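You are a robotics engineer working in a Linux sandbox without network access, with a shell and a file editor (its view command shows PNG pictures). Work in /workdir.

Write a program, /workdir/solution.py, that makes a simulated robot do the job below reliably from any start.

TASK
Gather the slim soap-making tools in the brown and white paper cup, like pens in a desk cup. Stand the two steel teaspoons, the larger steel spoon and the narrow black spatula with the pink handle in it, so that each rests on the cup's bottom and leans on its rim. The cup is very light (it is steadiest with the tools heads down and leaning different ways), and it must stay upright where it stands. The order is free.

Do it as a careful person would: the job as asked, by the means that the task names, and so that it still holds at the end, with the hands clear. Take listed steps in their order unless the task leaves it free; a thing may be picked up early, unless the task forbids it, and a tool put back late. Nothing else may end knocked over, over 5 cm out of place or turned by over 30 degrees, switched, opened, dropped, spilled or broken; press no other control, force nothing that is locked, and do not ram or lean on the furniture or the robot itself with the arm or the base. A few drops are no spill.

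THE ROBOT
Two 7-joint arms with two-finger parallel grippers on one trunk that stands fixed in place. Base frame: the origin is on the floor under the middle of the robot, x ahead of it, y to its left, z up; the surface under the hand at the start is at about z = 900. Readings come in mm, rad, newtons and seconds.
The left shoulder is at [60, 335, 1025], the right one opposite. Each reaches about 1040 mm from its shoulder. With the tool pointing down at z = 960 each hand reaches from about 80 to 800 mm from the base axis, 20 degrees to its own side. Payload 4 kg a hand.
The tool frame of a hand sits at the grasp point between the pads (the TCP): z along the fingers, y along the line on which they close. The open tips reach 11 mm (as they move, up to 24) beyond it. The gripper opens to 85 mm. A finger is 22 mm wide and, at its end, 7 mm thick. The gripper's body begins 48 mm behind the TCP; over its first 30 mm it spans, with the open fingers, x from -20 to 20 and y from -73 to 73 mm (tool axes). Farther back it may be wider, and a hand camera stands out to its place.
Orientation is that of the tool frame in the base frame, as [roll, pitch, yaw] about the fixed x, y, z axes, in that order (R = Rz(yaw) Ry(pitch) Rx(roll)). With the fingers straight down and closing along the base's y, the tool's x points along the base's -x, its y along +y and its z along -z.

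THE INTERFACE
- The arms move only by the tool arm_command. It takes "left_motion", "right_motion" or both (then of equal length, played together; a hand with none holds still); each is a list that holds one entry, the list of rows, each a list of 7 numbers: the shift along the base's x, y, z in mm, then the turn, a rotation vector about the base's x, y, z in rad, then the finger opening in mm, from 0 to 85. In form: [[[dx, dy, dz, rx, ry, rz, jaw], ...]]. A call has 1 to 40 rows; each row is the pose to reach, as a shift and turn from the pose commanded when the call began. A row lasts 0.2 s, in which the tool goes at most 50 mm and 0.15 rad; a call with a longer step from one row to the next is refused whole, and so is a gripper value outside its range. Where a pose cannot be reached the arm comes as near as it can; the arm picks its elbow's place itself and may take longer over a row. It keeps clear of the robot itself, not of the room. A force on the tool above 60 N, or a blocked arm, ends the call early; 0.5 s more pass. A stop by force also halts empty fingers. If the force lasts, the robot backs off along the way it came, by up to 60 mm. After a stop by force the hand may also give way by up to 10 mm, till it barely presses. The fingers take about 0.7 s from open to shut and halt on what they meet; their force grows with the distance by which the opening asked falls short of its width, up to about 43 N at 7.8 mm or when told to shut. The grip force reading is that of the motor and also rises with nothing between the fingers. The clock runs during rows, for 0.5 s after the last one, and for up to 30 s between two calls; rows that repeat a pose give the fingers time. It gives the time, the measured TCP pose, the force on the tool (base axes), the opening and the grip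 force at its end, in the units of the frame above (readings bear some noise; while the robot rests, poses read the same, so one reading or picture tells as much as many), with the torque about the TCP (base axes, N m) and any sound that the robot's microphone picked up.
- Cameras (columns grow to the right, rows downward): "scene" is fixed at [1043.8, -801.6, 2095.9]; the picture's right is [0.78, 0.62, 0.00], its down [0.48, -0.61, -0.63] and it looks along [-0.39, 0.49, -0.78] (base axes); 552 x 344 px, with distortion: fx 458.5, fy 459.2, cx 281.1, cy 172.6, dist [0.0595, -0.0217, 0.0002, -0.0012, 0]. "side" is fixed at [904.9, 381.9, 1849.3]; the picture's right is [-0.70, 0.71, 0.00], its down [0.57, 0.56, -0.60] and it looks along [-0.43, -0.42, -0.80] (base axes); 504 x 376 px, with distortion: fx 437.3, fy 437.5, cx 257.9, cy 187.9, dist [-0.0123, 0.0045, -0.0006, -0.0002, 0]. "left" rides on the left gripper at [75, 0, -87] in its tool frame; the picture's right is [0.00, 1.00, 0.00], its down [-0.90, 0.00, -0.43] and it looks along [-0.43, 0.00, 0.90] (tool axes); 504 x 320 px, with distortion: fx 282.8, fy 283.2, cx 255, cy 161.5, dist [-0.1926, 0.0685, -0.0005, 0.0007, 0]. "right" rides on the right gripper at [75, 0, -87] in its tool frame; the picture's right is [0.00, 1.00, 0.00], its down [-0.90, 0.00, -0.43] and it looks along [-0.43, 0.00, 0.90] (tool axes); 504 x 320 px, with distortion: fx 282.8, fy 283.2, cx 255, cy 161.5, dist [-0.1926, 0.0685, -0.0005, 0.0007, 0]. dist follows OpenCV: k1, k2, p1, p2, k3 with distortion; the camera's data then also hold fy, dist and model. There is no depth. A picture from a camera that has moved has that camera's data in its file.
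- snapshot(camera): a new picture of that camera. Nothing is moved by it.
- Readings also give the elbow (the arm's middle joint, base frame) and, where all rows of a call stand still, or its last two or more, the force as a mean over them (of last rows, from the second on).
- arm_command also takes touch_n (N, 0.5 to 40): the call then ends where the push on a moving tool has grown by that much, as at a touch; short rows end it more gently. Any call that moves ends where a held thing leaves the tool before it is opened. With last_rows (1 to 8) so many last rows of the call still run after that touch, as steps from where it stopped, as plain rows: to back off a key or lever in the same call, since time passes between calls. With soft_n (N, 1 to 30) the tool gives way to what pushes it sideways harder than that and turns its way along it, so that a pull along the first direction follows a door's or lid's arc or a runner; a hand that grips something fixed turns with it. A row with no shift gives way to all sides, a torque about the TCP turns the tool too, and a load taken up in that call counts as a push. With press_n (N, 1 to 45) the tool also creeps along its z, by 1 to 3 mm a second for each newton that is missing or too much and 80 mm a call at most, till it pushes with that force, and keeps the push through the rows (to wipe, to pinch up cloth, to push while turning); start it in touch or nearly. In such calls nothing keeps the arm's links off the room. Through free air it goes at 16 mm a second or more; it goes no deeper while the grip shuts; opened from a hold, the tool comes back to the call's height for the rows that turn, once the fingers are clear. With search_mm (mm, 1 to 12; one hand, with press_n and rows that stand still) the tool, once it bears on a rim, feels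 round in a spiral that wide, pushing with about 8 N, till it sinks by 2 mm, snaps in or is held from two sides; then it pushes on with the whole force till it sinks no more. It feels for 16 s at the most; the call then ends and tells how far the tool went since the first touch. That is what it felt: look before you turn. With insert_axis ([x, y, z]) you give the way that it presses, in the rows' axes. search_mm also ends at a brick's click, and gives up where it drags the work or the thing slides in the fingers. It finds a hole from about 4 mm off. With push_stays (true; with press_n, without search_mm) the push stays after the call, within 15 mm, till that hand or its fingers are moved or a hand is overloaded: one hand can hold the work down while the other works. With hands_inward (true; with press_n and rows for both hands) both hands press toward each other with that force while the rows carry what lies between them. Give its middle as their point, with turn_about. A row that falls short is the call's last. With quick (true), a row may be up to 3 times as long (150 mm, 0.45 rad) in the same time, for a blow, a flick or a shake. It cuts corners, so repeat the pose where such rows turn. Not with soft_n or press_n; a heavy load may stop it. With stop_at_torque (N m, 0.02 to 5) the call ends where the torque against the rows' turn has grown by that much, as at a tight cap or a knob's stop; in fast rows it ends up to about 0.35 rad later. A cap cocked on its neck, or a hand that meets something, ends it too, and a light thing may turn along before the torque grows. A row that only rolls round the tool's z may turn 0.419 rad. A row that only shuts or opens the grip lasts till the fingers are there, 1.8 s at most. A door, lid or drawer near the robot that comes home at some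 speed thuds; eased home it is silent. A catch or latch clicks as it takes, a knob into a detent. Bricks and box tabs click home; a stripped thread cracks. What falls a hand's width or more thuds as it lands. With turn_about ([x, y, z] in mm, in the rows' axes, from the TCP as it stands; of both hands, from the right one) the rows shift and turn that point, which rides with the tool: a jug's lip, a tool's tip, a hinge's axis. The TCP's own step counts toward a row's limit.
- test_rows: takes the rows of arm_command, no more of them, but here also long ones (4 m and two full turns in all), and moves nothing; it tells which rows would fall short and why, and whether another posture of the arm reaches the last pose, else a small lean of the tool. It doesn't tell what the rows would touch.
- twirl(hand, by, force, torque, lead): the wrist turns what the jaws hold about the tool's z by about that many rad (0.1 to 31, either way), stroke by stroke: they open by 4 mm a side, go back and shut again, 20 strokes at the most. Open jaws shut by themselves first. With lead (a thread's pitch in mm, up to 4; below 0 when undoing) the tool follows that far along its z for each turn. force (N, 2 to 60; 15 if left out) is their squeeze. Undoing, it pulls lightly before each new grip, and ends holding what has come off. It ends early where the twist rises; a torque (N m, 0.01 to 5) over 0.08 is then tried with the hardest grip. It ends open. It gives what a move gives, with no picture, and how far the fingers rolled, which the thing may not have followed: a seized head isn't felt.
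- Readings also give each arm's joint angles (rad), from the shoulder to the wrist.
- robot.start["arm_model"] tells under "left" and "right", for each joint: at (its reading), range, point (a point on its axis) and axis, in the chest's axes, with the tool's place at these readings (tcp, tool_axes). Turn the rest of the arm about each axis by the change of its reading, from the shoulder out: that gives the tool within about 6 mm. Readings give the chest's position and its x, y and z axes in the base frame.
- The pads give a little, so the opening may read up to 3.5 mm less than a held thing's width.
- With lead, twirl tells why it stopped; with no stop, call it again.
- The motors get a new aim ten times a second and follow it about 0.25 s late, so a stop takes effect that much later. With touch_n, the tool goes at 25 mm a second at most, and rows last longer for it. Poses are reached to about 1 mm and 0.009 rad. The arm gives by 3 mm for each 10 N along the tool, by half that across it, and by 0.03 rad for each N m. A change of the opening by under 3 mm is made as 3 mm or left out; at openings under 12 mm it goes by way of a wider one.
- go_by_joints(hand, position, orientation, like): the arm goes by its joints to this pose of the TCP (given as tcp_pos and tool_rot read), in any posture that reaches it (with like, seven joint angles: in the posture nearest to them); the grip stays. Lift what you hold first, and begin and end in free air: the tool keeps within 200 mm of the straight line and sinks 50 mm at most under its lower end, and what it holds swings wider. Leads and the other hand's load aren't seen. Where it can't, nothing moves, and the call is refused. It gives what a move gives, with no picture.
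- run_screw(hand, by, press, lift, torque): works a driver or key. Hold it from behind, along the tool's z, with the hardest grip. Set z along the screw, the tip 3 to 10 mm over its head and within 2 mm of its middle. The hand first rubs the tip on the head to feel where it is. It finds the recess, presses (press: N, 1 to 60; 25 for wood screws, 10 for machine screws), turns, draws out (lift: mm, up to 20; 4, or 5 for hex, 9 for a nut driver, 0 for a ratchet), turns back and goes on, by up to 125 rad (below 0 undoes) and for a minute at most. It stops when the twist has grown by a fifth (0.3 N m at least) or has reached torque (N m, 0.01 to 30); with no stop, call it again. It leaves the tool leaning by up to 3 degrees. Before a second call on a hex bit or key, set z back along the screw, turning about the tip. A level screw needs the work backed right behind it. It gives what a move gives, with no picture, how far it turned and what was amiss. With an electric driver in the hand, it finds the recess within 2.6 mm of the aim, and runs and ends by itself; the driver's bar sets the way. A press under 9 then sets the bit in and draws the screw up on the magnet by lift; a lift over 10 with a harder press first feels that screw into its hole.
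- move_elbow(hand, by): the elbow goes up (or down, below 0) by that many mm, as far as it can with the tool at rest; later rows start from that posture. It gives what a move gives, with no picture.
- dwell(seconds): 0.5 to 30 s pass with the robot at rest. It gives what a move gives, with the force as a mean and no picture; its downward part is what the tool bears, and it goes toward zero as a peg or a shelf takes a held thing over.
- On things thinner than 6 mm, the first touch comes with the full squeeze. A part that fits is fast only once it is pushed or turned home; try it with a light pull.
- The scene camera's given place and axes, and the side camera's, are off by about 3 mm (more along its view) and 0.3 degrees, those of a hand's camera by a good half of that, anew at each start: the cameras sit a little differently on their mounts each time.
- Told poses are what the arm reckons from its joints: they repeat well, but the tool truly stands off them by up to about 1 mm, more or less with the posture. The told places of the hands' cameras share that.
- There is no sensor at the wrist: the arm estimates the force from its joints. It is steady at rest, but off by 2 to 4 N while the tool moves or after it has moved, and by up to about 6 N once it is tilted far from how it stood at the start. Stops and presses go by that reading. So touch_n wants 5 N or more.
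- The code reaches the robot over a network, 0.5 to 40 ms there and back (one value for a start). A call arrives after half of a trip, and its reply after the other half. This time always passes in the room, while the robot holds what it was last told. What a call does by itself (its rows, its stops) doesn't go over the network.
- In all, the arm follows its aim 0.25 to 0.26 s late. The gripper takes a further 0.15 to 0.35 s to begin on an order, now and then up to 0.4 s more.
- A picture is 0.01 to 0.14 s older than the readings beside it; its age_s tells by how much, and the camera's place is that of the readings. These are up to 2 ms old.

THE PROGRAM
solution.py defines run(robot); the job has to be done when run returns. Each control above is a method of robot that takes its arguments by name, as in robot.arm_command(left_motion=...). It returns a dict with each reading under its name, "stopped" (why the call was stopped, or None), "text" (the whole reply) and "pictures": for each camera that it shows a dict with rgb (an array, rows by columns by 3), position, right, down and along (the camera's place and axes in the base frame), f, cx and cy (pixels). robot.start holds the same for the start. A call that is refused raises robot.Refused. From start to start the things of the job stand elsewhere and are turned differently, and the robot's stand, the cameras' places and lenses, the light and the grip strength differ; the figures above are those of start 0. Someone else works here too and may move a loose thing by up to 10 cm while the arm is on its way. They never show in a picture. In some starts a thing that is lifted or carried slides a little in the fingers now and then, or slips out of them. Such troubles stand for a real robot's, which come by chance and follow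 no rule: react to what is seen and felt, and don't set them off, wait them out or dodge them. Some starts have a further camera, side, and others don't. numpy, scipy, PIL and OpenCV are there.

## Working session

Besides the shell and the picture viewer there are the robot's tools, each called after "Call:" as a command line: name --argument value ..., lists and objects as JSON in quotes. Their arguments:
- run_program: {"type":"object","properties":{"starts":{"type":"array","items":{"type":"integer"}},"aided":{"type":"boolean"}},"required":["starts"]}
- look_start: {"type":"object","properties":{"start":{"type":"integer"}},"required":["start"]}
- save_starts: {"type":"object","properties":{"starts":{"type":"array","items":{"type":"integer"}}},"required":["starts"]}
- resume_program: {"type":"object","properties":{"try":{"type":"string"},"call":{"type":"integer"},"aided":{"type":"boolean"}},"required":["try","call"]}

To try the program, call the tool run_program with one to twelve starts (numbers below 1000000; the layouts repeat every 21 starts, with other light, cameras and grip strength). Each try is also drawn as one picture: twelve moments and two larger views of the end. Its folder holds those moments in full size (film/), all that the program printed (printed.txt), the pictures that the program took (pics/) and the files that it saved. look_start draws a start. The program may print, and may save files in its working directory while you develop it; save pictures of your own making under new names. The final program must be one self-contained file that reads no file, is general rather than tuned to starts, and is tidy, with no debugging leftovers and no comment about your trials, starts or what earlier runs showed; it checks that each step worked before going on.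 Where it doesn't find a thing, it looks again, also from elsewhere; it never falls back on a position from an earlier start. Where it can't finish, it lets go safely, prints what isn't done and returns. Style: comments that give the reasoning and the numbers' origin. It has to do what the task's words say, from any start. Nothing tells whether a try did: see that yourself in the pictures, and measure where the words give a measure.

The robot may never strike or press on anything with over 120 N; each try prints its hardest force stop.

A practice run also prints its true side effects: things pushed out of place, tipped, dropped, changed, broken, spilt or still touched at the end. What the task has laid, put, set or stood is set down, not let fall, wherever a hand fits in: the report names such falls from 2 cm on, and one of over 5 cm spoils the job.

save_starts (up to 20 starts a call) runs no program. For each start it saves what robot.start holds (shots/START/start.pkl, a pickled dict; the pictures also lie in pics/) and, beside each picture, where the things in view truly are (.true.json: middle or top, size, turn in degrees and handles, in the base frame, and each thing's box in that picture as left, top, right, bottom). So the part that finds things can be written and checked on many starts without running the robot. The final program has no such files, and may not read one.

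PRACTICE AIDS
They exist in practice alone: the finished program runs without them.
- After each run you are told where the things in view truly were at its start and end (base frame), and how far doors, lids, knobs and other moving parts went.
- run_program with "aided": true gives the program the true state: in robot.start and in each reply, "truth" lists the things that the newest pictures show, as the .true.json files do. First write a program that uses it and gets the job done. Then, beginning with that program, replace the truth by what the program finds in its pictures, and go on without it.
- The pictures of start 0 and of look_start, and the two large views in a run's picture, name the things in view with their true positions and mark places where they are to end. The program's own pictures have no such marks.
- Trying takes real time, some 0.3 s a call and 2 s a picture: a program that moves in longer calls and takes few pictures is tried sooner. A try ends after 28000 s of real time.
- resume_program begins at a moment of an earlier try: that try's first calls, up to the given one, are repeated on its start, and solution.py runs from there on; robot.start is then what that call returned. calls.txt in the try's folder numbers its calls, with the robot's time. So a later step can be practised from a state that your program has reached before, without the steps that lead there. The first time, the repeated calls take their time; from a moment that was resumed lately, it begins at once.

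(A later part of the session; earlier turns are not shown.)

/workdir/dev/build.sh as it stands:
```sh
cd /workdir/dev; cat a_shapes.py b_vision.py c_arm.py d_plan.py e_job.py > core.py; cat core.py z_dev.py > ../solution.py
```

```bash
cd /workdir/dev; cat t31.py; sh build.sh; (time python t31.py "[1,2,4,5,6,7,8,9,10]" > o1.txt 2>&1 &) ; time python t31.py "[11,12,13,14,15,17,18,19,20]" > o2.txt 2>&1; sleep 20; cut -c1-200 o1.txt o2.txt
```

```text
# offline planning dry run on all layouts, with true places and the clutter map of a run where there is one
from data import *
import sys,json
class R: pass
def setup(s):
    r=R(); r.start=load(s); job=Job(r); sc=job.scene; T={}
    for f in glob.glob(f'/workdir/shots/{s}/pics/*.true.json'):
        d=json.load(open(f)); d=d if isinstance(d,list) else d.get('things',d)
        for t in d: T[t['name']]=t
    sc.cup=np.array(T['used paper cup']['centre'][:2],float)
    for tool,n in zip(sc.tools,KIND): tool.spot=tspot(T[n]); tool.seen=True
    p=sorted(glob.glob(f'/workdir/runs/*_start{s}/scene.pkl'))
    if p: d=pickle.load(open(p[-1],'rb')); sc.gap,sc.edge=d['gap'],d['edge']
    else: sc.map_clutter([View(r.start['pictures'][c]) for c in('scene','side')])
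    return job,bool(p)
def put(arm,T,q): arm.pose,arm.joints=T,q
def park(arm):
    side=np.sign(arm.linkage.shoulder[1]); homes=pose([370,470*side,1200],pointing(np.arange(0,360,30.0),0)); q,st=arm.linkage.postures(homes)
    i,k=np.unravel_index((st+.3*np.abs(q-arm.joints).sum(-1)).argmin(),st.shape); lack=plan_route(job.scene,arm,q[i,k])[0]; put(arm,homes[i],q[i,k]); return lack
if __name__=='__main__':
  for s in eval(sys.argv[1]):
    job,m=setup(s); sc=job.scene; t0=time.time(); lay=plan_layout(sc,job.arms); print(s,'map' if m else '',sc.cup,'backs',[int(x[0].back) for x in lay],'%.1fs'%(time.time()-t0))
    for a in job.arms: park(a)
    for slots in lay:
        t0=time.time(); holds={a:hold_cost(sc,a.other,slots) for a in job.arms}
        picks=[(*best_pick(sc,a,t),a,t) for t in sc.lying() if t.shape is slots[0].shape for a in job.arms]
        c,g,A,tool=min(picks,key=lambda p:p[0]+holds[p[2]]); B=A.other; o=f'   {tool.shape.name[:4]} {A.side[0]} pick {c:.1f} (best {min(p[0] for p in picks):.1f}) t{np.degrees(np.arcsin(g[0,2])):.0f} c{np.sign(g[0,0]):.0f} hold {holds[A]:.1f}'
        if np.isfinite(c):
            L=[park(B)]; _,path,q=plan_pick(sc,A,tool,g,tool.spot); put(A,path[0],q); A.opening=6; A.take(tool,g,np.eye(4))
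            c,M,gb,qa,qb=plan_meeting(sc,A,slots)
            if np.isfinite(c):
                o+=f' | meet {c:.1f} {M[:3,3].round()} az{bearing(M[:3,0]):.0f} p{np.degrees(np.arcsin(-M[2,0])):.0f} phi{bearing(gb[:3,2]):.0f}'
                L+=[plan_route(sc,A,qa)[0]]; put(A,M@g,qa); L+=[plan_route(sc,B,qb)[0]]; put(B,M@gb,qb); A.tool=None; B.opening=3; B.take(tool,gb,np.eye(4)); A.opening=26
                q,st=A.linkage.postures(backed(A.pose,60)); put(A,backed(A.pose,60),q[np.abs(q-A.joints).sum(-1).argmin()]); L+=[park(A)]
                c,slot,q=plan_entries(sc,B,slots,[gb])[0]; L+=[plan_route(sc,B,q)[0]]; put(B,slot.way_in(sc.cup)[0]@gb,q)
                c,look,q=plan_watch(sc,A,slot); d=apply(look,CAMERA_PLACE[None])[0]-np.r_[sc.cup,1012]
                o+=f' | eye {c:.1f} off{wrap(bearing(-d)-slot.back):.0f} e{np.degrees(np.arcsin(unit(d)[2])):.0f} d{np.linalg.norm(d):.0f}'; L+=[plan_route(sc,A,q)[0]]; put(A,look,q)
                o+=' lack '+str([int(l) for l in L]) if max(L)>1 else ''
            A.tool=B.tool=None
        tool.stands=slots[0].leaning(sc.cup); tool.seen=False; print(o,'%.0fs'%(time.time()-t0),flush=True)
1  [646. 147.] backs [-46, -84, 82, 84] 2.1s
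   teas l pick 0.1 (best 0.1) t-1 c-1 hold 1.2 | meet 2.1 [ 460.    0. 1000.] az180 p70 phi-75 | eye 2.5 off6 e42 d330 lack [0, 0, 0, 5, 0, 0] 3s
   teas l pick 1.4 (best 1.4) t12 c-1 hold 0.1 | meet 1.3 [ 460.   60. 1000.] az80 p70 phi-55 | eye 2.6 off3 e46 d330 1s
   larg r pick 0.7 (best 0.5) t15 c1 hold 14.3 | meet 14.9 [ 520.    0. 1000.] az-80 p70 phi45 | eye 1.9 off0 e37 d270 1s
   spat r pick 8.8 (best 8.8) t-54 c-1 hold 0.6 | meet 2.1 [ 520.    0. 1000.] az-100 p30 phi45 | eye 1.9 off0 e37 d270 1s
2 map [751.  51.] backs [-36, -74, 92, 94] 2.0s
   teas l pick 0.2 (best 0.1) t-1 c-1 hold 1.8 | meet 3.0 [ 520.  120. 1000.] az160 p30 phi-55 | eye 2.1 off3 e38 d270 1s
   teas l pick 0.2 (best 0.1) t-1 c-1 hold 0.2 | meet 1.0 [ 520.    0. 1000.] az80 p70 phi-45 | eye 2.6 off3 e46 d330 1s
   larg r pick 0.1 (best 0.1) t-1 c-1 hold 7.0 | meet 7.9 [ 520.    0. 1000.] az-80 p70 phi55 | eye 1.9 off-3 e38 d270 1s
   spat r pick 0.3 (best 0.3) t-1 c-1 hold 0.1 | meet 1.0 [ 520.    0. 1000.] az-80 p70 phi55 | eye 2.0 off-15 e37 d270 1s
4  [745. -60.] backs [-46, -84, 82, 84] 2.1s
   teas l pick 0.1 (best 0.1) t-1 c-1 hold 0.1 | meet 1.0 [ 520.  -60. 1000.] az180 p70 phi-55 | eye 2.5 off6 e42 d330 lack [0, 0, 0, 9, 0, 0] 2s
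   teas l pick 8.1 (best 7.9) t-54 c-1 hold 0.2 | meet 1.7 [ 520. -120. 1000.] az120 p30 phi-55 | eye 2.6 off-9 e44 d330 lack [0, 1, 0, 0, 0, 0] 3s
   larg r pick 0.2 (best 0.2) t-1 c-1 hold 0.1 | meet 1.2 [ 520.  -60. 1000.] az-80 p70 phi55 | eye 1.9 off0 e37 d270 1s
   spat r pick 0.5 (best 0.5) t-15 c-1 hold 0.1 | meet 1.2 [ 520.  -60. 1000.] az-80 p70 phi55 | eye 1.9 off0 e37 d270 1s
5  [ 597. -102.] backs [-46, -84, 82, 84] 2.0s
   teas l pick 0.4 (best 0.4) t1 c1 hold 0.1 | meet 1.2 [ 460.  120. 1000.] az100 p70 phi-55 | eye 2.1 off-5 e40 d270 2s
   teas l pick 0.6 (best 0.6) t-1 c-1 hold 0.4 | meet 1.4 [ 460.   60. 1000.] az80 p70 phi-45 | eye 2.1 off15 e37 d270 1s
   larg r pick 0.1 (best 0.1) t-1 c-1 hold 0.2 | meet 1.3 [ 460.   60. 1000.] az180 p70 phi55 | eye 1.9 off0 e37 d270 2s
   spat r pick 0.8 (best 0.8) t-30 c-1 hold 0.0 | meet 1.6 [ 760. -180. 1000.] az-120 p50 phi55 | eye 1.9 off0 e37 d270 1s
6 map [619.  70.] backs [-76, -114, 52, 54] 1.9s
   teas l pick 0.1 (best 0.1) t-1 c-1 hold 0.2 | meet 1.4 [ 520.  240. 1000.] az100 p70 phi-55 | eye 1.9 off0 e37 d270 2s
   teas r pick 14.0 (best 14.0) t54 c1 hold 1.0 | meet 17.3 [ 460. -120. 1000.] az-40 p70 phi-45 | eye 2.4 off-150 e37 d270 2s
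   larg r pick 0.4 (best 0.4) t-1 c-1 hold 0.1 | meet 1.3 [ 520.  240. 1000.] az-120 p70 phi55 | eye 2.0 off3 e38 d270 1s
   spat r pick 0.7 (best 0.7) t12 c-1 hold 0.5 | meet 1.5 [ 580. -120. 1000.] az-120 p70 phi45 | eye 2.0 off15 e37 d270 1s
7 map [750. -26.] backs [-76, -114, 52, 54] 2.1s
   teas l pick 0.4 (best 0.4) t-1 c-1 hold 0.2 | meet 1.3 [ 460.  120. 1000.] az160 p30 phi-55 | eye 2.5 off3 e34 d270 2s
   teas l pick 5.4 (best 5.4) t-1 c-1 hold 0.1 | meet 1.4 [ 460.  120. 1000.] az80 p70 phi-55 | eye 3.0 off20 e40 d400 1s
   larg r pick 0.3 (best 0.1) t1 c1 hold 0.1 | meet 0.7 [ 520.    0. 1000.] az180 p70 phi55 | eye 1.9 off0 e37 d270 1s
   spat r pick 0.2 (best 0.2) t-1 c-1 hold 0.4 | meet 1.6 [ 520.    0. 1000.] az-160 p50 phi55 | eye 1.9 off0 e37 d270 1s
8  [675.  99.] backs [-26, -64, 102, 104] 2.1s
   teas l pick 0.1 (best 0.1) t-1 c-1 hold 1.7 | meet 3.0 [ 700. -120. 1000.] az160 p70 phi-75 | eye 2.1 off-5 e40 d270 2s
   teas l pick 0.2 (best 0.2) t-1 c-1 hold 0.3 | meet 1.7 [ 520.  240. 1000.] az100 p70 phi-45 | eye 2.3 off15 e37 d270 1s
   larg r pick 0.1 (best 0.1) t-1 c-1 hold 0.2 | meet 1.0 [ 520.    0. 1000.] az180 p70 phi55 | eye 2.0 off-3 e38 d270 2s
   spat r pick 1.7 (best 1.7) t-42 c-1 hold 0.0 | meet 1.6 [ 640. -120. 1000.] az-120 p50 phi55 | eye 2.0 off-15 e37 d270 1s
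9 map [783. 165.] backs [-16, -54, 112, 114] 2.1s
   teas l pick 0.4 (best 0.4) t-1 c-1 hold 3.5 | meet 4.2 [ 520.    0. 1000.] az180 p70 phi-75 | eye 2.1 off3 e38 d270 1s
   teas l pick 4.7 (best 4.7) t-54 c-1 hold 0.1 | meet 1.6 [ 520.   60. 1000.] az120 p30 phi-55 | eye 2.6 off3 e46 d330 1s
   larg r pick 0.7 (best 0.7) t-15 c-1 hold 3.5 | meet 4.4 [ 520.    0. 1000.] az-80 p70 phi55 | eye 2.4 off-30 e37 d270 1s
   spat r pick 0.1 (best 0.1) t-1 c-1 hold 0.0 | meet 1.1 [ 520.    0. 1000.] az-80 p70 phi55 | eye 2.7 off-30 e37 d330 1s
10  [540. -69.] backs [-46, -84, 82, 84] 2.1s
   teas l pick 0.1 (best 0.1) t-1 c-1 hold 0.1 | meet 1.7 [ 700.    0. 1000.] az140 p30 phi-55 | eye 2.2 off-6 e42 d270 2s
   teas l pick 0.5 (best 0.5) t1 c1 hold 0.3 | meet 2.1 [ 400.   60. 1000.] az80 p70 phi-45 | eye 2.5 off6 e42 d330 1s
   larg r pick 0.1 (best 0.1) t-1 c-1 hold 0.1 | meet 1.7 [ 760.    0. 1000.] az-120 p70 phi55 | eye 1.9 off0 e37 d270 1s
   spat r pick 0.3 (best 0.3) t1 c1 hold 0.0 | meet 1.4 [ 700. -180. 1000.] az-120 p50 phi55 | eye 2.0 off-15 e37 d270 1s
11 map [607.   8.] backs [-76, -114, 52, 54] 2.1s
   teas l pick 0.3 (best 0.3) t-1 c-1 hold 0.4 | meet 1.4 [ 520. -180. 1000.] az160 p70 phi-55 | eye 1.9 off0 e37 d270 3s
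   teas l pick 0.3 (best 0.3) t1 c1 hold 0.1 | meet 1.1 [ 520.  180. 1000.] az100 p70 phi-55 | eye 2.7 off20 e40 d330 1s
   larg r pick 0.1 (best 0.1) t-1 c-1 hold 0.1 | meet 1.3 [ 520. -180. 1000.] az-100 p70 phi55 | eye 2.0 off15 e37 d270 2s
   spat r pick 0.8 (best 0.8) t-1 c-1 hold 0.5 | meet 1.9 [ 580. -180. 1000.] az-100 p70 phi45 | eye 2.0 off15 e37 d270 1s
12 map [747. 111.] backs [-16, -54, 112, 114] 2.1s
   teas l pick 0.1 (best 0.1) t-1 c-1 hold 3.8 | meet 4.8 [ 520.  180. 1000.] az100 p70 phi-75 | eye 2.1 off3 e38 d270 3s
   teas l pick 0.3 (best 0.1) t-1 c-1 hold 0.3 | meet 0.9 [ 520.    0. 1000.] az180 p70 phi-55 | eye 2.5 off3 e46 d330 1s
   larg r pick 0.1 (best 0.1) t-1 c-1 hold 1.9 | meet 3.1 [ 520.    0. 1000.] az180 p70 phi85 | eye 2.5 off-18 e38 d330 2s
   spat r pick 0.1 (best 0.1) t-1 c-1 hold 0.2 | meet 1.1 [ 520.    0. 1000.] az-80 p70 phi55 | eye 2.5 off-18 e38 d330 1s
13 map [733. 170.] backs [-26, -64, 102, 104] 2.1s
   teas l pick 0.1 (best 0.1) t-1 c-1 hold 1.5 | meet 2.5 [ 520.    0. 1000.] az180 p70 phi-65 | eye 2.1 off10 e40 d270 lack [0, 0, 0, 1, 0, 0] 2s
   teas l pick 0.4 (best 0.4) t-1 c-1 hold 0.2 | meet 0.9 [ 520.    0. 1000.] az180 p70 phi-55 | eye 2.4 off5 e40 d330 1s
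   larg r pick 0.2 (best 0.2) t-1 c-1 hold 1.7 | meet 2.7 [ 520.    0. 1000.] az180 p70 phi75 | eye 1.9 off-3 e38 d270 2s
   spat r pick 0.4 (best 0.4) t-1 c-1 hold 0.2 | meet 1.3 [ 520.    0. 1000.] az180 p70 phi55 | eye 2.1 off-15 e37 d270 1s
14 map [791. 127.] backs [-36, -74, 92, 94] 2.0s
   teas l pick 0.1 (best 0.1) t-1 c-1 hold 0.8 | meet 1.7 [ 520.    0. 1000.] az180 p70 phi-65 | eye 2.5 off6 e42 d330 lack [0, 0, 0, 1, 0, 0] 2s
   teas l pick 0.4 (best 0.4) t-1 c-1 hold 0.1 | meet 1.0 [ 520.   60. 1000.] az100 p70 phi-55 | eye 2.6 off-9 e44 d330 1s
   larg r pick 0.3 (best 0.3) t-1 c-1 hold 13.7 | meet 14.4 [ 520.    0. 1000.] az-80 p70 phi45 | eye 1.9 off-3 e38 d270 1s
   spat r pick 0.3 (best 0.3) t-1 c-1 hold 0.2 | meet 1.2 [ 520.    0. 1000.] az-80 p70 phi55 | eye 2.0 off-15 e37 d270 1s
15  [ 869. -118.] backs [76, 114, -52, -54] 1.9s
   teas r pick 0.2 (best 0.2) t-1 c-1 hold 3.3 | meet 4.2 [ 460.   60. 1000.] az180 p70 phi75 | eye 2.4 off-6 e42 d330 2s
   teas l pick 5.6 (best 5.6) t-1 c-1 hold 0.8 | meet 1.5 [ 520.    0. 1000.] az60 p10 phi45 | eye 2.9 off168 e38 d400 1s
   larg l pick 1.2 (best 0.1) t-42 c-1 hold 0.3 | meet 1.6 [ 460.  -60. 1000.] az180 p50 phi-65 | eye 2.0 off15 e37 d270 3s
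   spat l pick 1.8 (best 0.1) t-54 c-1 hold 0.4 | meet 1.8 [ 460.  -60. 1000.] az180 p30 phi-65 | eye 2.3 off15 e37 d270 2s
17  [768. -51.] backs [-46, -84, 82, 84] 2.0s
   teas l pick 0.1 (best 0.1) t-1 c-1 hold 0.1 | meet 1.0 [ 460.    0. 1000.] az140 p30 phi-55 | eye 2.2 off5 e40 d270 2s
   teas l pick 3.1 (best 3.1) t12 c-1 hold 0.2 | meet 0.9 [ 520.    0. 1000.] az160 p50 phi-55 | eye 2.7 off4 e50 d330 1s
   larg r pick 0.1 (best 0.1) t-1 c-1 hold 0.1 | meet 1.2 [ 520.  -60. 1000.] az-100 p70 phi55 | eye 2.2 off10 e40 d270 1s
   spat r pick 0.8 (best 0.8) t-30 c-1 hold 0.2 | meet 1.5 [ 520.    0. 1000.] az-100 p50 phi55 | eye 2.4 off-15 e37 d330 1s
18  [ 678. -232.] backs [-56, -94, 72, 74] 2.1s
   teas l pick 0.2 (best 0.2) t-1 c-1 hold 0.1 | meet 1.0 [ 520.    0. 1000.] az120 p70 phi-55 | eye 2.0 off0 e37 d270 2s
   teas l pick 1.7 (best 1.7) t42 c1 hold 0.3 | meet 5.3 [ 520.    0. 1000.] az180 p70 phi-65 | eye 2.1 off-10 e40 d270 1s
   larg r pick 0.1 (best 0.1) t-1 c-1 hold 0.1 | meet 1.1 [ 520.  -60. 1000.] az-100 p70 phi55 | eye 1.9 off0 e37 d270 1s
   spat r pick 0.1 (best 0.1) t-1 c-1 hold 0.3 | meet 1.7 [ 520.  -60. 1000.] az-80 p70 phi65 | eye 2.0 off-12 e38 d270 1s
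19  [882. -30.] backs [-46, -84, 82, 84] 2.0s
   teas l pick 0.2 (best 0.2) t-1 c-1 hold 0.8 | meet 1.9 [ 520.  120. 1000.] az160 p30 phi-65 | eye 2.0 off3 e38 d270 1s
   teas r pick 2.7 (best 2.7) t-54 c-1 hold 1.1 | meet 2.6 [ 520.  120. 1000.] az-40 p10 phi-75 | eye 3.0 off160 e40 d400 2s
   larg r pick 0.1 (best 0.1) t-1 c-1 hold 0.6 | meet 1.7 [ 520. -180. 1000.] az-80 p70 phi75 | eye 2.4 off-5 e40 d330 2s
   spat r pick 0.1 (best 0.1) t-1 c-1 hold 0.5 | meet 1.2 [ 520.    0. 1000.] az-80 p70 phi75 | eye 2.4 off-5 e40 d330 1s
20  [614. -17.] backs [-16, -54, 112, 114] 2.1s
   teas l pick 0.5 (best 0.5) t-12 c1 hold 0.1 | meet 1.5 [ 460.  120. 1000.] az80 p50 phi-55 | eye 2.0 off3 e38 d270 2s
   teas l pick 0.9 (best 0.9) t-12 c1 hold 0.2 | meet 1.7 [ 460.  120. 1000.] az80 p50 phi-55 | eye 2.0 off-3 e38 d270 2s
   larg r pick 0.4 (best 0.4) t-1 c-1 hold 0.1 | meet 1.1 [ 460.  120. 1000.] az180 p70 phi55 | eye 2.4 off-30 e37 d270 2s
   spat r pick 0.2 (best 0.2) t-1 c-1 hold 0.1 | meet 1.3 [ 460. -120. 1000.] az-80 p70 phi55 | eye 2.4 off-18 e38 d330 1s
real	1m13.259s
user	1m11.955s
sys	0m0.494s

real	1m16.869s
user	1m15.395s
sys	0m0.824s
```

Call:
run_program --starts '[9,13]' --aided true

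```text
start 9: the program ran to its end; ended at 659 s after 510 calls; force stops 0; side effects: none; picture: runs/021_start9/film.png
truly, at the start (base frame, mm): mica spoon middle [629.0, 338.0, 907.0], turned 109.0 degrees; used cup top [783.0, 165.0, 905.0], turned -65.0 degrees; teaspoon middle [410.0, 134.0, 907.0], turned -79.0 degrees; spoon middle [730.0, -41.0, 909.0], turned 177.0 degrees; silicone spatula middle [583.0, -346.0, 904.0], turned -96.0 degrees; used paper cup middle [783.0, 165.0, 956.0], turned -65.0 degrees
truly, at the end (base frame, mm): mica spoon middle [794.0, 142.0, 972.0], turned 136.0 degrees; teaspoon middle [812.0, 154.0, 973.0], turned 180.0 degrees; spoon middle [781.0, 202.0, 996.0], turned -90.0 degrees; silicone spatula middle [750.0, 160.0, 1018.0], turned -165.0 degrees; used paper cup middle [785.0, 165.0, 956.0], turned -65.0 degrees; nozzle cap middle [704.0, -532.0, 1061.0], turned -70.0 degrees; titanium dioxide bottle middle [704.0, -532.0, 975.0], turned -70.0 degrees; digital scale tare button middle [694.0, 480.0, 919.0], slid to -0.0 (shut 0.0, open 2.0)
truly, parts that move: digital scale tare button slides from 0 (shut) to 2 (open) mm: -0 at the start, -0 to -0 on the way, -0 at the end; timer dial turns from 0 (shut) to 355 (open) degrees: 0 at the start, 0 to 0 on the way, 0 at the end
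the fingers missed the handle of the spatula
the fingers did not come down on the table
the fingers did not come down on the table
the spatula has moved
the spatula has moved
the fingers did not come down on the table
the fingers did not come down on the table
the spatula has moved
the fingers did not come down on the table
the fingers did not come down on the table
the fingers did not come down on the table
the spatula does not keep still
the fingers did not come down on the table
the spatula has moved

start 13: the program ran to its end; ended at 887 s after 644 calls; force stops 0; side effects: none; picture: runs/021_start13/film.png
truly, at the start (base frame, mm): mica spoon middle [416.0, 86.0, 907.0], turned -110.0 degrees; used cup top [733.0, 170.0, 905.0], turned 99.0 degrees; teaspoon middle [479.0, 289.0, 907.0], turned 138.0 degrees; spoon middle [679.0, -177.0, 909.0], turned -168.0 degrees; silicone spatula middle [442.0, -369.0, 904.0], turned -130.0 degrees; used paper cup middle [733.0, 170.0, 956.0], turned 99.0 degrees
truly, at the end (base frame, mm): mica spoon middle [743.0, 147.0, 972.0], turned 137.0 degrees; teaspoon middle [761.0, 164.0, 973.0], turned -157.0 degrees; spoon middle [730.0, 207.0, 996.0], turned -95.0 degrees; silicone spatula middle [701.0, 165.0, 1021.0], turned -171.0 degrees; used paper cup middle [733.0, 170.0, 956.0], turned 99.0 degrees; nozzle cap middle [704.0, -532.0, 1061.0], turned -70.0 degrees; titanium dioxide bottle middle [704.0, -532.0, 975.0], turned -70.0 degrees; digital scale tare button middle [694.0, 480.0, 919.0], slid to -0.0 (shut 0.0, open 2.0)
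truly, parts that move: digital scale tare button slides from 0 (shut) to 2 (open) mm: -0 at the start, -0 to -0 on the way, -0 at the end; timer dial turns from 0 (shut) to 355 (open) degrees: 0 at the start, 0 to 0 on the way, 0 at the end
the spatula has moved
the spatula has moved
the spatula has moved
the fingers did not come down on the table
the right arm fell short of a pose
the spatula has moved
the spatula has moved
the spatula does not keep still
the fingers did not close on the handle of the spatula
the spatula is no longer where it was
the right arm fell short of a pose
the spatula does not keep still
the spatula does not keep still
the spatula does not keep still
```

```bash
cd /workdir/runs; cut -c1-190 021_start9/log.txt | head -130
```

```text
  45.8 found spatula 2.0 [ 584.  -346.6   84.2] #13
  45.8 found teaspoon 1.59 [410.3 135.2 280.4] #13
  45.8 found teaspoon 1.48 [629.3 338.1 109.7] #13
  45.8 found larger spoon 1.43 [729.2 -39.6 177.1] #13
  45.8 survey cup [784.7 167.3] edge 375.0 [('tea', [410.0, 135.0, 280.0]), ('tea', [629.0, 338.0, 110.0]), ('lar', [729.0, -40.0, 177.0]), ('spa', [584.0, -347.0, 84.0])] #13
  45.8 layout [-26. -64. 102. 104.] #13
  45.8 fill teaspoon 0.38 1.68 left tilt -1 cam -1 False #13
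  67.0   watch [409.2 133.9 280.9] q 0.6 err [-0.1 -0.8 -0.1] #14
  67.8   watch [409.1 134.1 281.1] q 0.61 err [-0.3 -0.9  0.1] #15
  68.9 rest up true 0 #16
  71.6   watch [410.3 134.3 280.1] q 0.62 err [-0.2  0.3 -0.9] #17
  72.5   watch [410.  134.1 280. ] q 0.6 err [-0.1  0.  -1. ] #18
  73.4   watch [410.3 134.3 280.1] q 0.61 err [-0.2  0.4 -0.9] #19
  76.2 STOP arm_command stopped in row 11 (left hand): the force on the tool changed by as much as was asked; the commanded pose now lies on the row's line, as far along as the tool go
  76.2 touch -0.89 True #19
  78.4 shut left open 6.0 E [-0.1  0.6  0.6] tilt 2.96 #20
  80.4 meet 2.39 [ 520.    0. 1000.] az 180 pitch 70 phi -75 #20
  93.6 held left open 6.0 E [-1.2  1.2  0.3] tilt 0.18 E [0.2 1.  1.2] tilt 1.79 #21
 100.0 taken right open 3.2 E [0.1 1.8 1.4] tilt -2.98 #22
 109.5 watch_from 2.13 off 5 elev 39 far 270 #22
 119.7 cup [781.8 166.7] 0.97 err [-1.2  1.7] #23
 119.7 held right open 3.2 E [0.3 0.9 1. ] tilt -2.73 E [-2.2  2.   1.1] tilt -2.79 #23
 121.4 cup [781.7 166.3] 0.97 err [-1.3  1.3] #24
 121.4 over right open 3.2 E [-2.8  2.   1.3] tilt -2.14 E [-0.9  0.7 -0.9] tilt -0.51 #24
 128.5 down -0.33 right open 3.2 E [ 0.6  0.8 -0.6] tilt -0.56 @ cup [783.0, 165.0] tilt 0 | teas r19 az-36 z71 foot1 t90 #25
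 129.7 leant right open 3.2 E [-0.4  0.8 -1.6] tilt -0.77 @ cup [783.0, 165.0] tilt 0 | teas r25 az-32 z72 foot1 t85 #26
 134.0 cup [781.8 166.8] 0.98 err [-1.2  1.8] #27
 134.0 after 0.3 @ cup [783.0, 165.0] tilt 0 | teas r29 az-22 z68 foot-3 t81 #27
 134.0 fill teaspoon 3.98 0.17 left tilt -54 cam -1 False #27
 148.4   watch [629.5 337.5 109.5] q 0.77 err [-0.6 -0.3  0.5] #28
 149.3   watch [629.5 337.3 109.3] q 0.76 err [-0.8 -0.3  0.3] #29
 151.1 rest up true 0 #30
 153.8   watch [629.2 337.4 109.5] q 0.7 err [-0.6  0.   0.5] #31
 154.7   watch [629.3 337.4 109.6] q 0.69 err [-0.7 -0.1  0.6] #32
 157.4 STOP arm_command stopped in row 10 (left hand): the force on the tool changed by as much as was asked; the commanded pose now lies on the row's line, as far along as the tool go
 157.4 touch -0.51 True #32
 159.6 shut left open 6.0 E [ 0.8 -0.5  0.3] tilt 1.79 #33
 161.2 meet 1.66 [ 520.   60. 1000.] az 119 pitch 30 phi -55 #33
 170.1 held left open 6.0 E [ 1.  -0.4 -0.1] tilt -1.32 E [ 1.  -0.7 -0.2] tilt -2.07 #34
 176.7 taken right open 2.9 E [ 0.7 -0.6  2. ] tilt -2.12 #35
 187.3 watch_from 2.57 off 3 elev 45 far 330 #35
 204.1 cup [782.5 166.5] 0.87 err [-0.5  1.5] #36
 204.1 held right open 2.9 E [ 2.5 -0.5  1.6] tilt -3.21 E [-0.1  0.1 -1.5] tilt -1.19 #36
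 205.9 cup [781.9 165.1] 0.9 err [-1.1  0.1] #37
 205.9 over right open 2.9 E [0.  0.6 0.1] tilt -1.89 E [-0.1 -0.2  0.1] tilt -1.95 #37
 213.3 down -0.15 right open 2.9 E [-0.1 -0.6 -0.5] tilt -1.95 @ cup [783.0, 165.0] tilt 0 | mica r12 az-99 z72 foot2 t88 | teas r29 az-22 z68 foot-3 t81 #38
 214.9 leant right open 2.9 E [ 0.3 -0.5 -0.7] tilt -1.44 @ cup [783.0, 165.0] tilt 0 | mica r21 az-82 z70 foot0 t80 | teas r29 az-22 z68 foot-3 t81 #39
 219.4 cup [782.2 165.3] 0.89 err [-0.8  0.3] #40
 219.4 after 0.29 @ cup [783.0, 165.0] tilt 0 | mica r26 az-69 z67 foot-3 t77 | teas r29 az-22 z68 foot-3 t81 #40
 219.4 fill larger spoon 0.67 5.72 right tilt -15 cam -1 False #40
 226.3   watch [729.7 -40.3 177.3] q 0.64 err [ 0.3 -0.7  0.3] #41
 227.2   watch [730.1 -40.3 177.3] q 0.64 err [-0.  -0.7  0.3] #42
 228.5 rest up true 0 #43
 231.1   watch [732.4 -40.3 177.4] q 0.55 err [-2.4 -0.8  0.4] #44
 232.0   watch [732.2 -40.5 177.5] q 0.54 err [-2.2 -0.6  0.5] #45
 234.9 STOP arm_command stopped in row 11 (right hand): the force on the tool changed by as much as was asked; the commanded pose now lies on the row's line, as far along as the tool g
 234.9 touch -0.03 True #45
 237.1 shut right open 7.5 E [ 2.8  0.2 -0.6] tilt 0.97 #46
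 239.1 meet 6.63 [ 520.    0. 1000.] az -80 pitch 70 phi 45 #46
 255.7 held right open 7.5 E [4.6 0.4 0.4] tilt 0.2 E [3.9 0.7 0.2] tilt -1.58 #47
 262.3 taken left open 3.6 E [3.7 0.  0.7] tilt -1.69 #48
 270.3 watch_from 2.25 off -17 elev 38 far 269 #48
 277.1 cup [782.4 167.4] 0.95 err [-0.6  2.4] #49
 277.1 held left open 3.6 E [3.6 0.4 1.1] tilt -0.97 E [ 1.9  0.8 -0.9] tilt 0.16 #49
 278.9 cup [782.3 167.4] 0.97 err [-0.7  2.4] #50
 278.9 over left open 3.6 E [ 2.   0.5 -1.4] tilt 0.01 E [ 3.3  1.  -1. ] tilt -0.15 #50
 286.6 down 1.11 left open 3.6 E [ 3.6  1.2 -1.2] tilt 0.0 @ cup [783.0, 165.0] tilt 0 | mica r26 az-69 z67 foot-3 t77 | teas r29 az-22 z68 foot-3 t81 | spoo r17 az103 z94 foot0 t90 #51
 289.0 leant left open 3.6 E [ 3.4  1.3 -0.7] tilt -1.24 @ cup [783.0, 165.0] tilt 0 | mica r26 az-69 z67 foot-3 t77 | teas r29 az-22 z68 foot-3 t81 | spoo r37 az93 z91 foot-4 t76 #52
 293.7 cup [782.1 167.4] 0.97 err [-0.9  2.4] #53
 293.7 after 0.2 @ cup [783.0, 165.0] tilt 0 | mica r26 az-69 z67 foot-3 t77 | teas r29 az-22 z68 foot-3 t81 | spoo r37 az93 z91 foot-4 t76 #53
 293.7 fill spatula 0.13 0.12 right tilt -1 cam -1 False #53
 309.6   watch [ 583.2 -344.8   84. ] q 0.63 err [ 1.2 -0.1 -0. ] #54
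 310.5   watch [ 583.3 -344.9   84. ] q 0.63 err [ 1.2 -0.2 -0. ] #55
 312.1   watch [ 582.8 -347.5   83.9] q 0.52 err [-1.5  0.  -0.1] #56
 312.9   watch [ 583.  -347.3   84. ] q 0.52 err [-1.3 -0.1 -0. ] #57
 315.9 STOP arm_command stopped in row 12 (right hand): the force on the tool changed by as much as was asked; the commanded pose now lies on the row's line, as far along as the tool g
 315.9 touch -0.09 True #57
 318.0 shut right open 12.7 E [ 0.7 -0.  -0.9] tilt -0.25 #58
 319.5 meet 1.21 [ 520.    0. 1000.] az -80 pitch 70 phi 55 #58
 340.0 held right open 12.7 E [ 2.6  0.9 -2. ] tilt -14.1 E [ 1.4  0.9 -1.3] tilt -11.66 #59
 346.7 setback the fingers missed the handle of the spatula #59
 366.6 laid [530.   0. -90.] #59
 366.6 fill spatula 0.19 0.24 right tilt -1 cam -1 False #59
 368.9   watch [530.1  -0.1 -89.3] q 0.69 err [-1.  -0.9 -0.3] #60
 369.7   watch [530.1   0.  -89.5] q 0.68 err [-1.  -0.9 -0.5] #61
 371.4   watch [530.3 -18.3 -89.2] q 0.58 err [17.3 -1.  -0.2] #62
 372.2   watch [530.5 -28.  -89.2] q 0.56 err [27.  -0.9 -0.2] #63
 373.4   watch [530.5 -23.2 -89.3] q 0.59 err [22.2 -0.9 -0.3] #64
 374.2   watch [530.4 -22.6 -89.4] q 0.59 err [21.6 -1.  -0.4] #65
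 376.2   watch [530.4 -27.  -89.2] q 0.54 err [26.  -0.1 -0.2] #66
 377.0   watch [530.4 -24.4 -89.1] q 0.56 err [23.4  0.  -0.1] #67
 378.7 STOP arm_command stopped in row 5 (right hand): the force on the tool changed by as much as was asked; the commanded pose now lies on the row's line, as far along as the tool go
 378.7 touch 6.81 True #67
 378.7 setback the fingers did not come down on the table #67
 380.7 fill spatula 0.16 0.33 right tilt -1 cam -1 False #67
 382.9   watch [530.4 -26.3 -89.3] q 0.55 err [25.4 -0.  -0.3] #68
 383.7   watch [530.3 -26.1 -89.3] q 0.56 err [25.1 -0.1 -0.3] #69
 385.4   watch [530.8 -31.  -89.1] q 0.54 err [30.  -0.8 -0.1] #70
 386.2   watch [530.8 -28.9 -89. ] q 0.56 err [27.9 -0.7 -0. ] #71
 388.1 STOP arm_command stopped in row 6 (right hand): the force on the tool changed by as much as was asked; the commanded pose now lies on the row's line, as far along as the tool go
 388.1 touch 6.51 True #71
 388.1 setback the fingers did not come down on the table #71
 389.9 fill spatula 0.44 1.13 left tilt 1 cam 1 True #71
 404.7   watch [530.4 -11.3 -88.9] q 0.77 err [9.3 0.2 0.1] #72
 405.5   watch [530.   -0.9 -88.9] q 0.86 err [-1.1 -0.   0.1] #73
 405.5 setback the spatula has moved #73
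 407.5 fill spatula 0.23 0.42 right tilt -1 cam -1 False #73
 415.8   watch [530.3  -1.5 -89. ] q 0.69 err [-0.5  0.3  0. ] #74
 416.6   watch [530.3  -1.3 -89. ] q 0.69 err [-0.7  0.3  0. ] #75
 418.2   watch [529.9 -10.7 -88.9] q 0.54 err [ 8.7 -0.2  0.1] #76
 419.1   watch [530.6 -22.5 -88.7] q 0.57 err [20.5  0.3  0.3] #77
 420.3   watch [530.7 -24.4 -88.8] q 0.59 err [22.4  0.3  0.2] #78
 421.1   watch [530.   -0.9 -88.9] q 0.69 err [-1.1  0.   0.1] #79
 422.7   watch [530.3 -17.1 -88.7] q 0.56 err [15.1  0.   0.3] #80
 423.6   watch [530.5 -24.4 -88.7] q 0.57 err [22.4  0.1  0.3] #81
 424.8   watch [530.5 -22.3 -88.8] q 0.6 err [20.3  0.1  0.2] #82
 425.6   watch [530.1  -1.  -88.9] q 0.69 err [-1.   0.1  0.1] #83
 427.3   watch [530.6 -22.4 -88.7] q 0.57 err [20.4  0.3  0.3] #84
 428.1   watch [530.9 -32.3 -88.7] q 0.55 err [30.3  0.3  0.3] #85
 429.2   watch [530.4 -32.5 -88.9] q 0.57 err [30.5 -0.1  0.1] #86
 430.0   watch [530.5 -32.1 -88.9] q 0.57 err [30.1 -0.   0.1] #87
 430.0 setback the spatula has moved #87
 432.0 fill spatula 0.46 0.62 right tilt -1 cam -1 False #87
 434.4   watch [530.8 -32.8 -88.6] q 0.53 err [30.8  0.2  0.4] #88
 435.2   watch [530.5 -31.7 -89.1] q 0.52 err [29.7 -0.  -0.1] #89
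 436.9   watch [530.8 -29.  -88.7] q 0.57 err [27.   0.3  0.3] #90
 437.8   watch [531.1 -33.2 -88.5] q 0.56 err [31.2  0.5  0.5] #91
 439.3 STOP arm_command stopped in row 5 (right hand): the force on the tool changed by as much as was asked; the commanded pose now lies on the row's line, as far along as the tool go
 439.3 touch 6.61 True #91
 439.3 setback the fingers did not come down on the table #91
```

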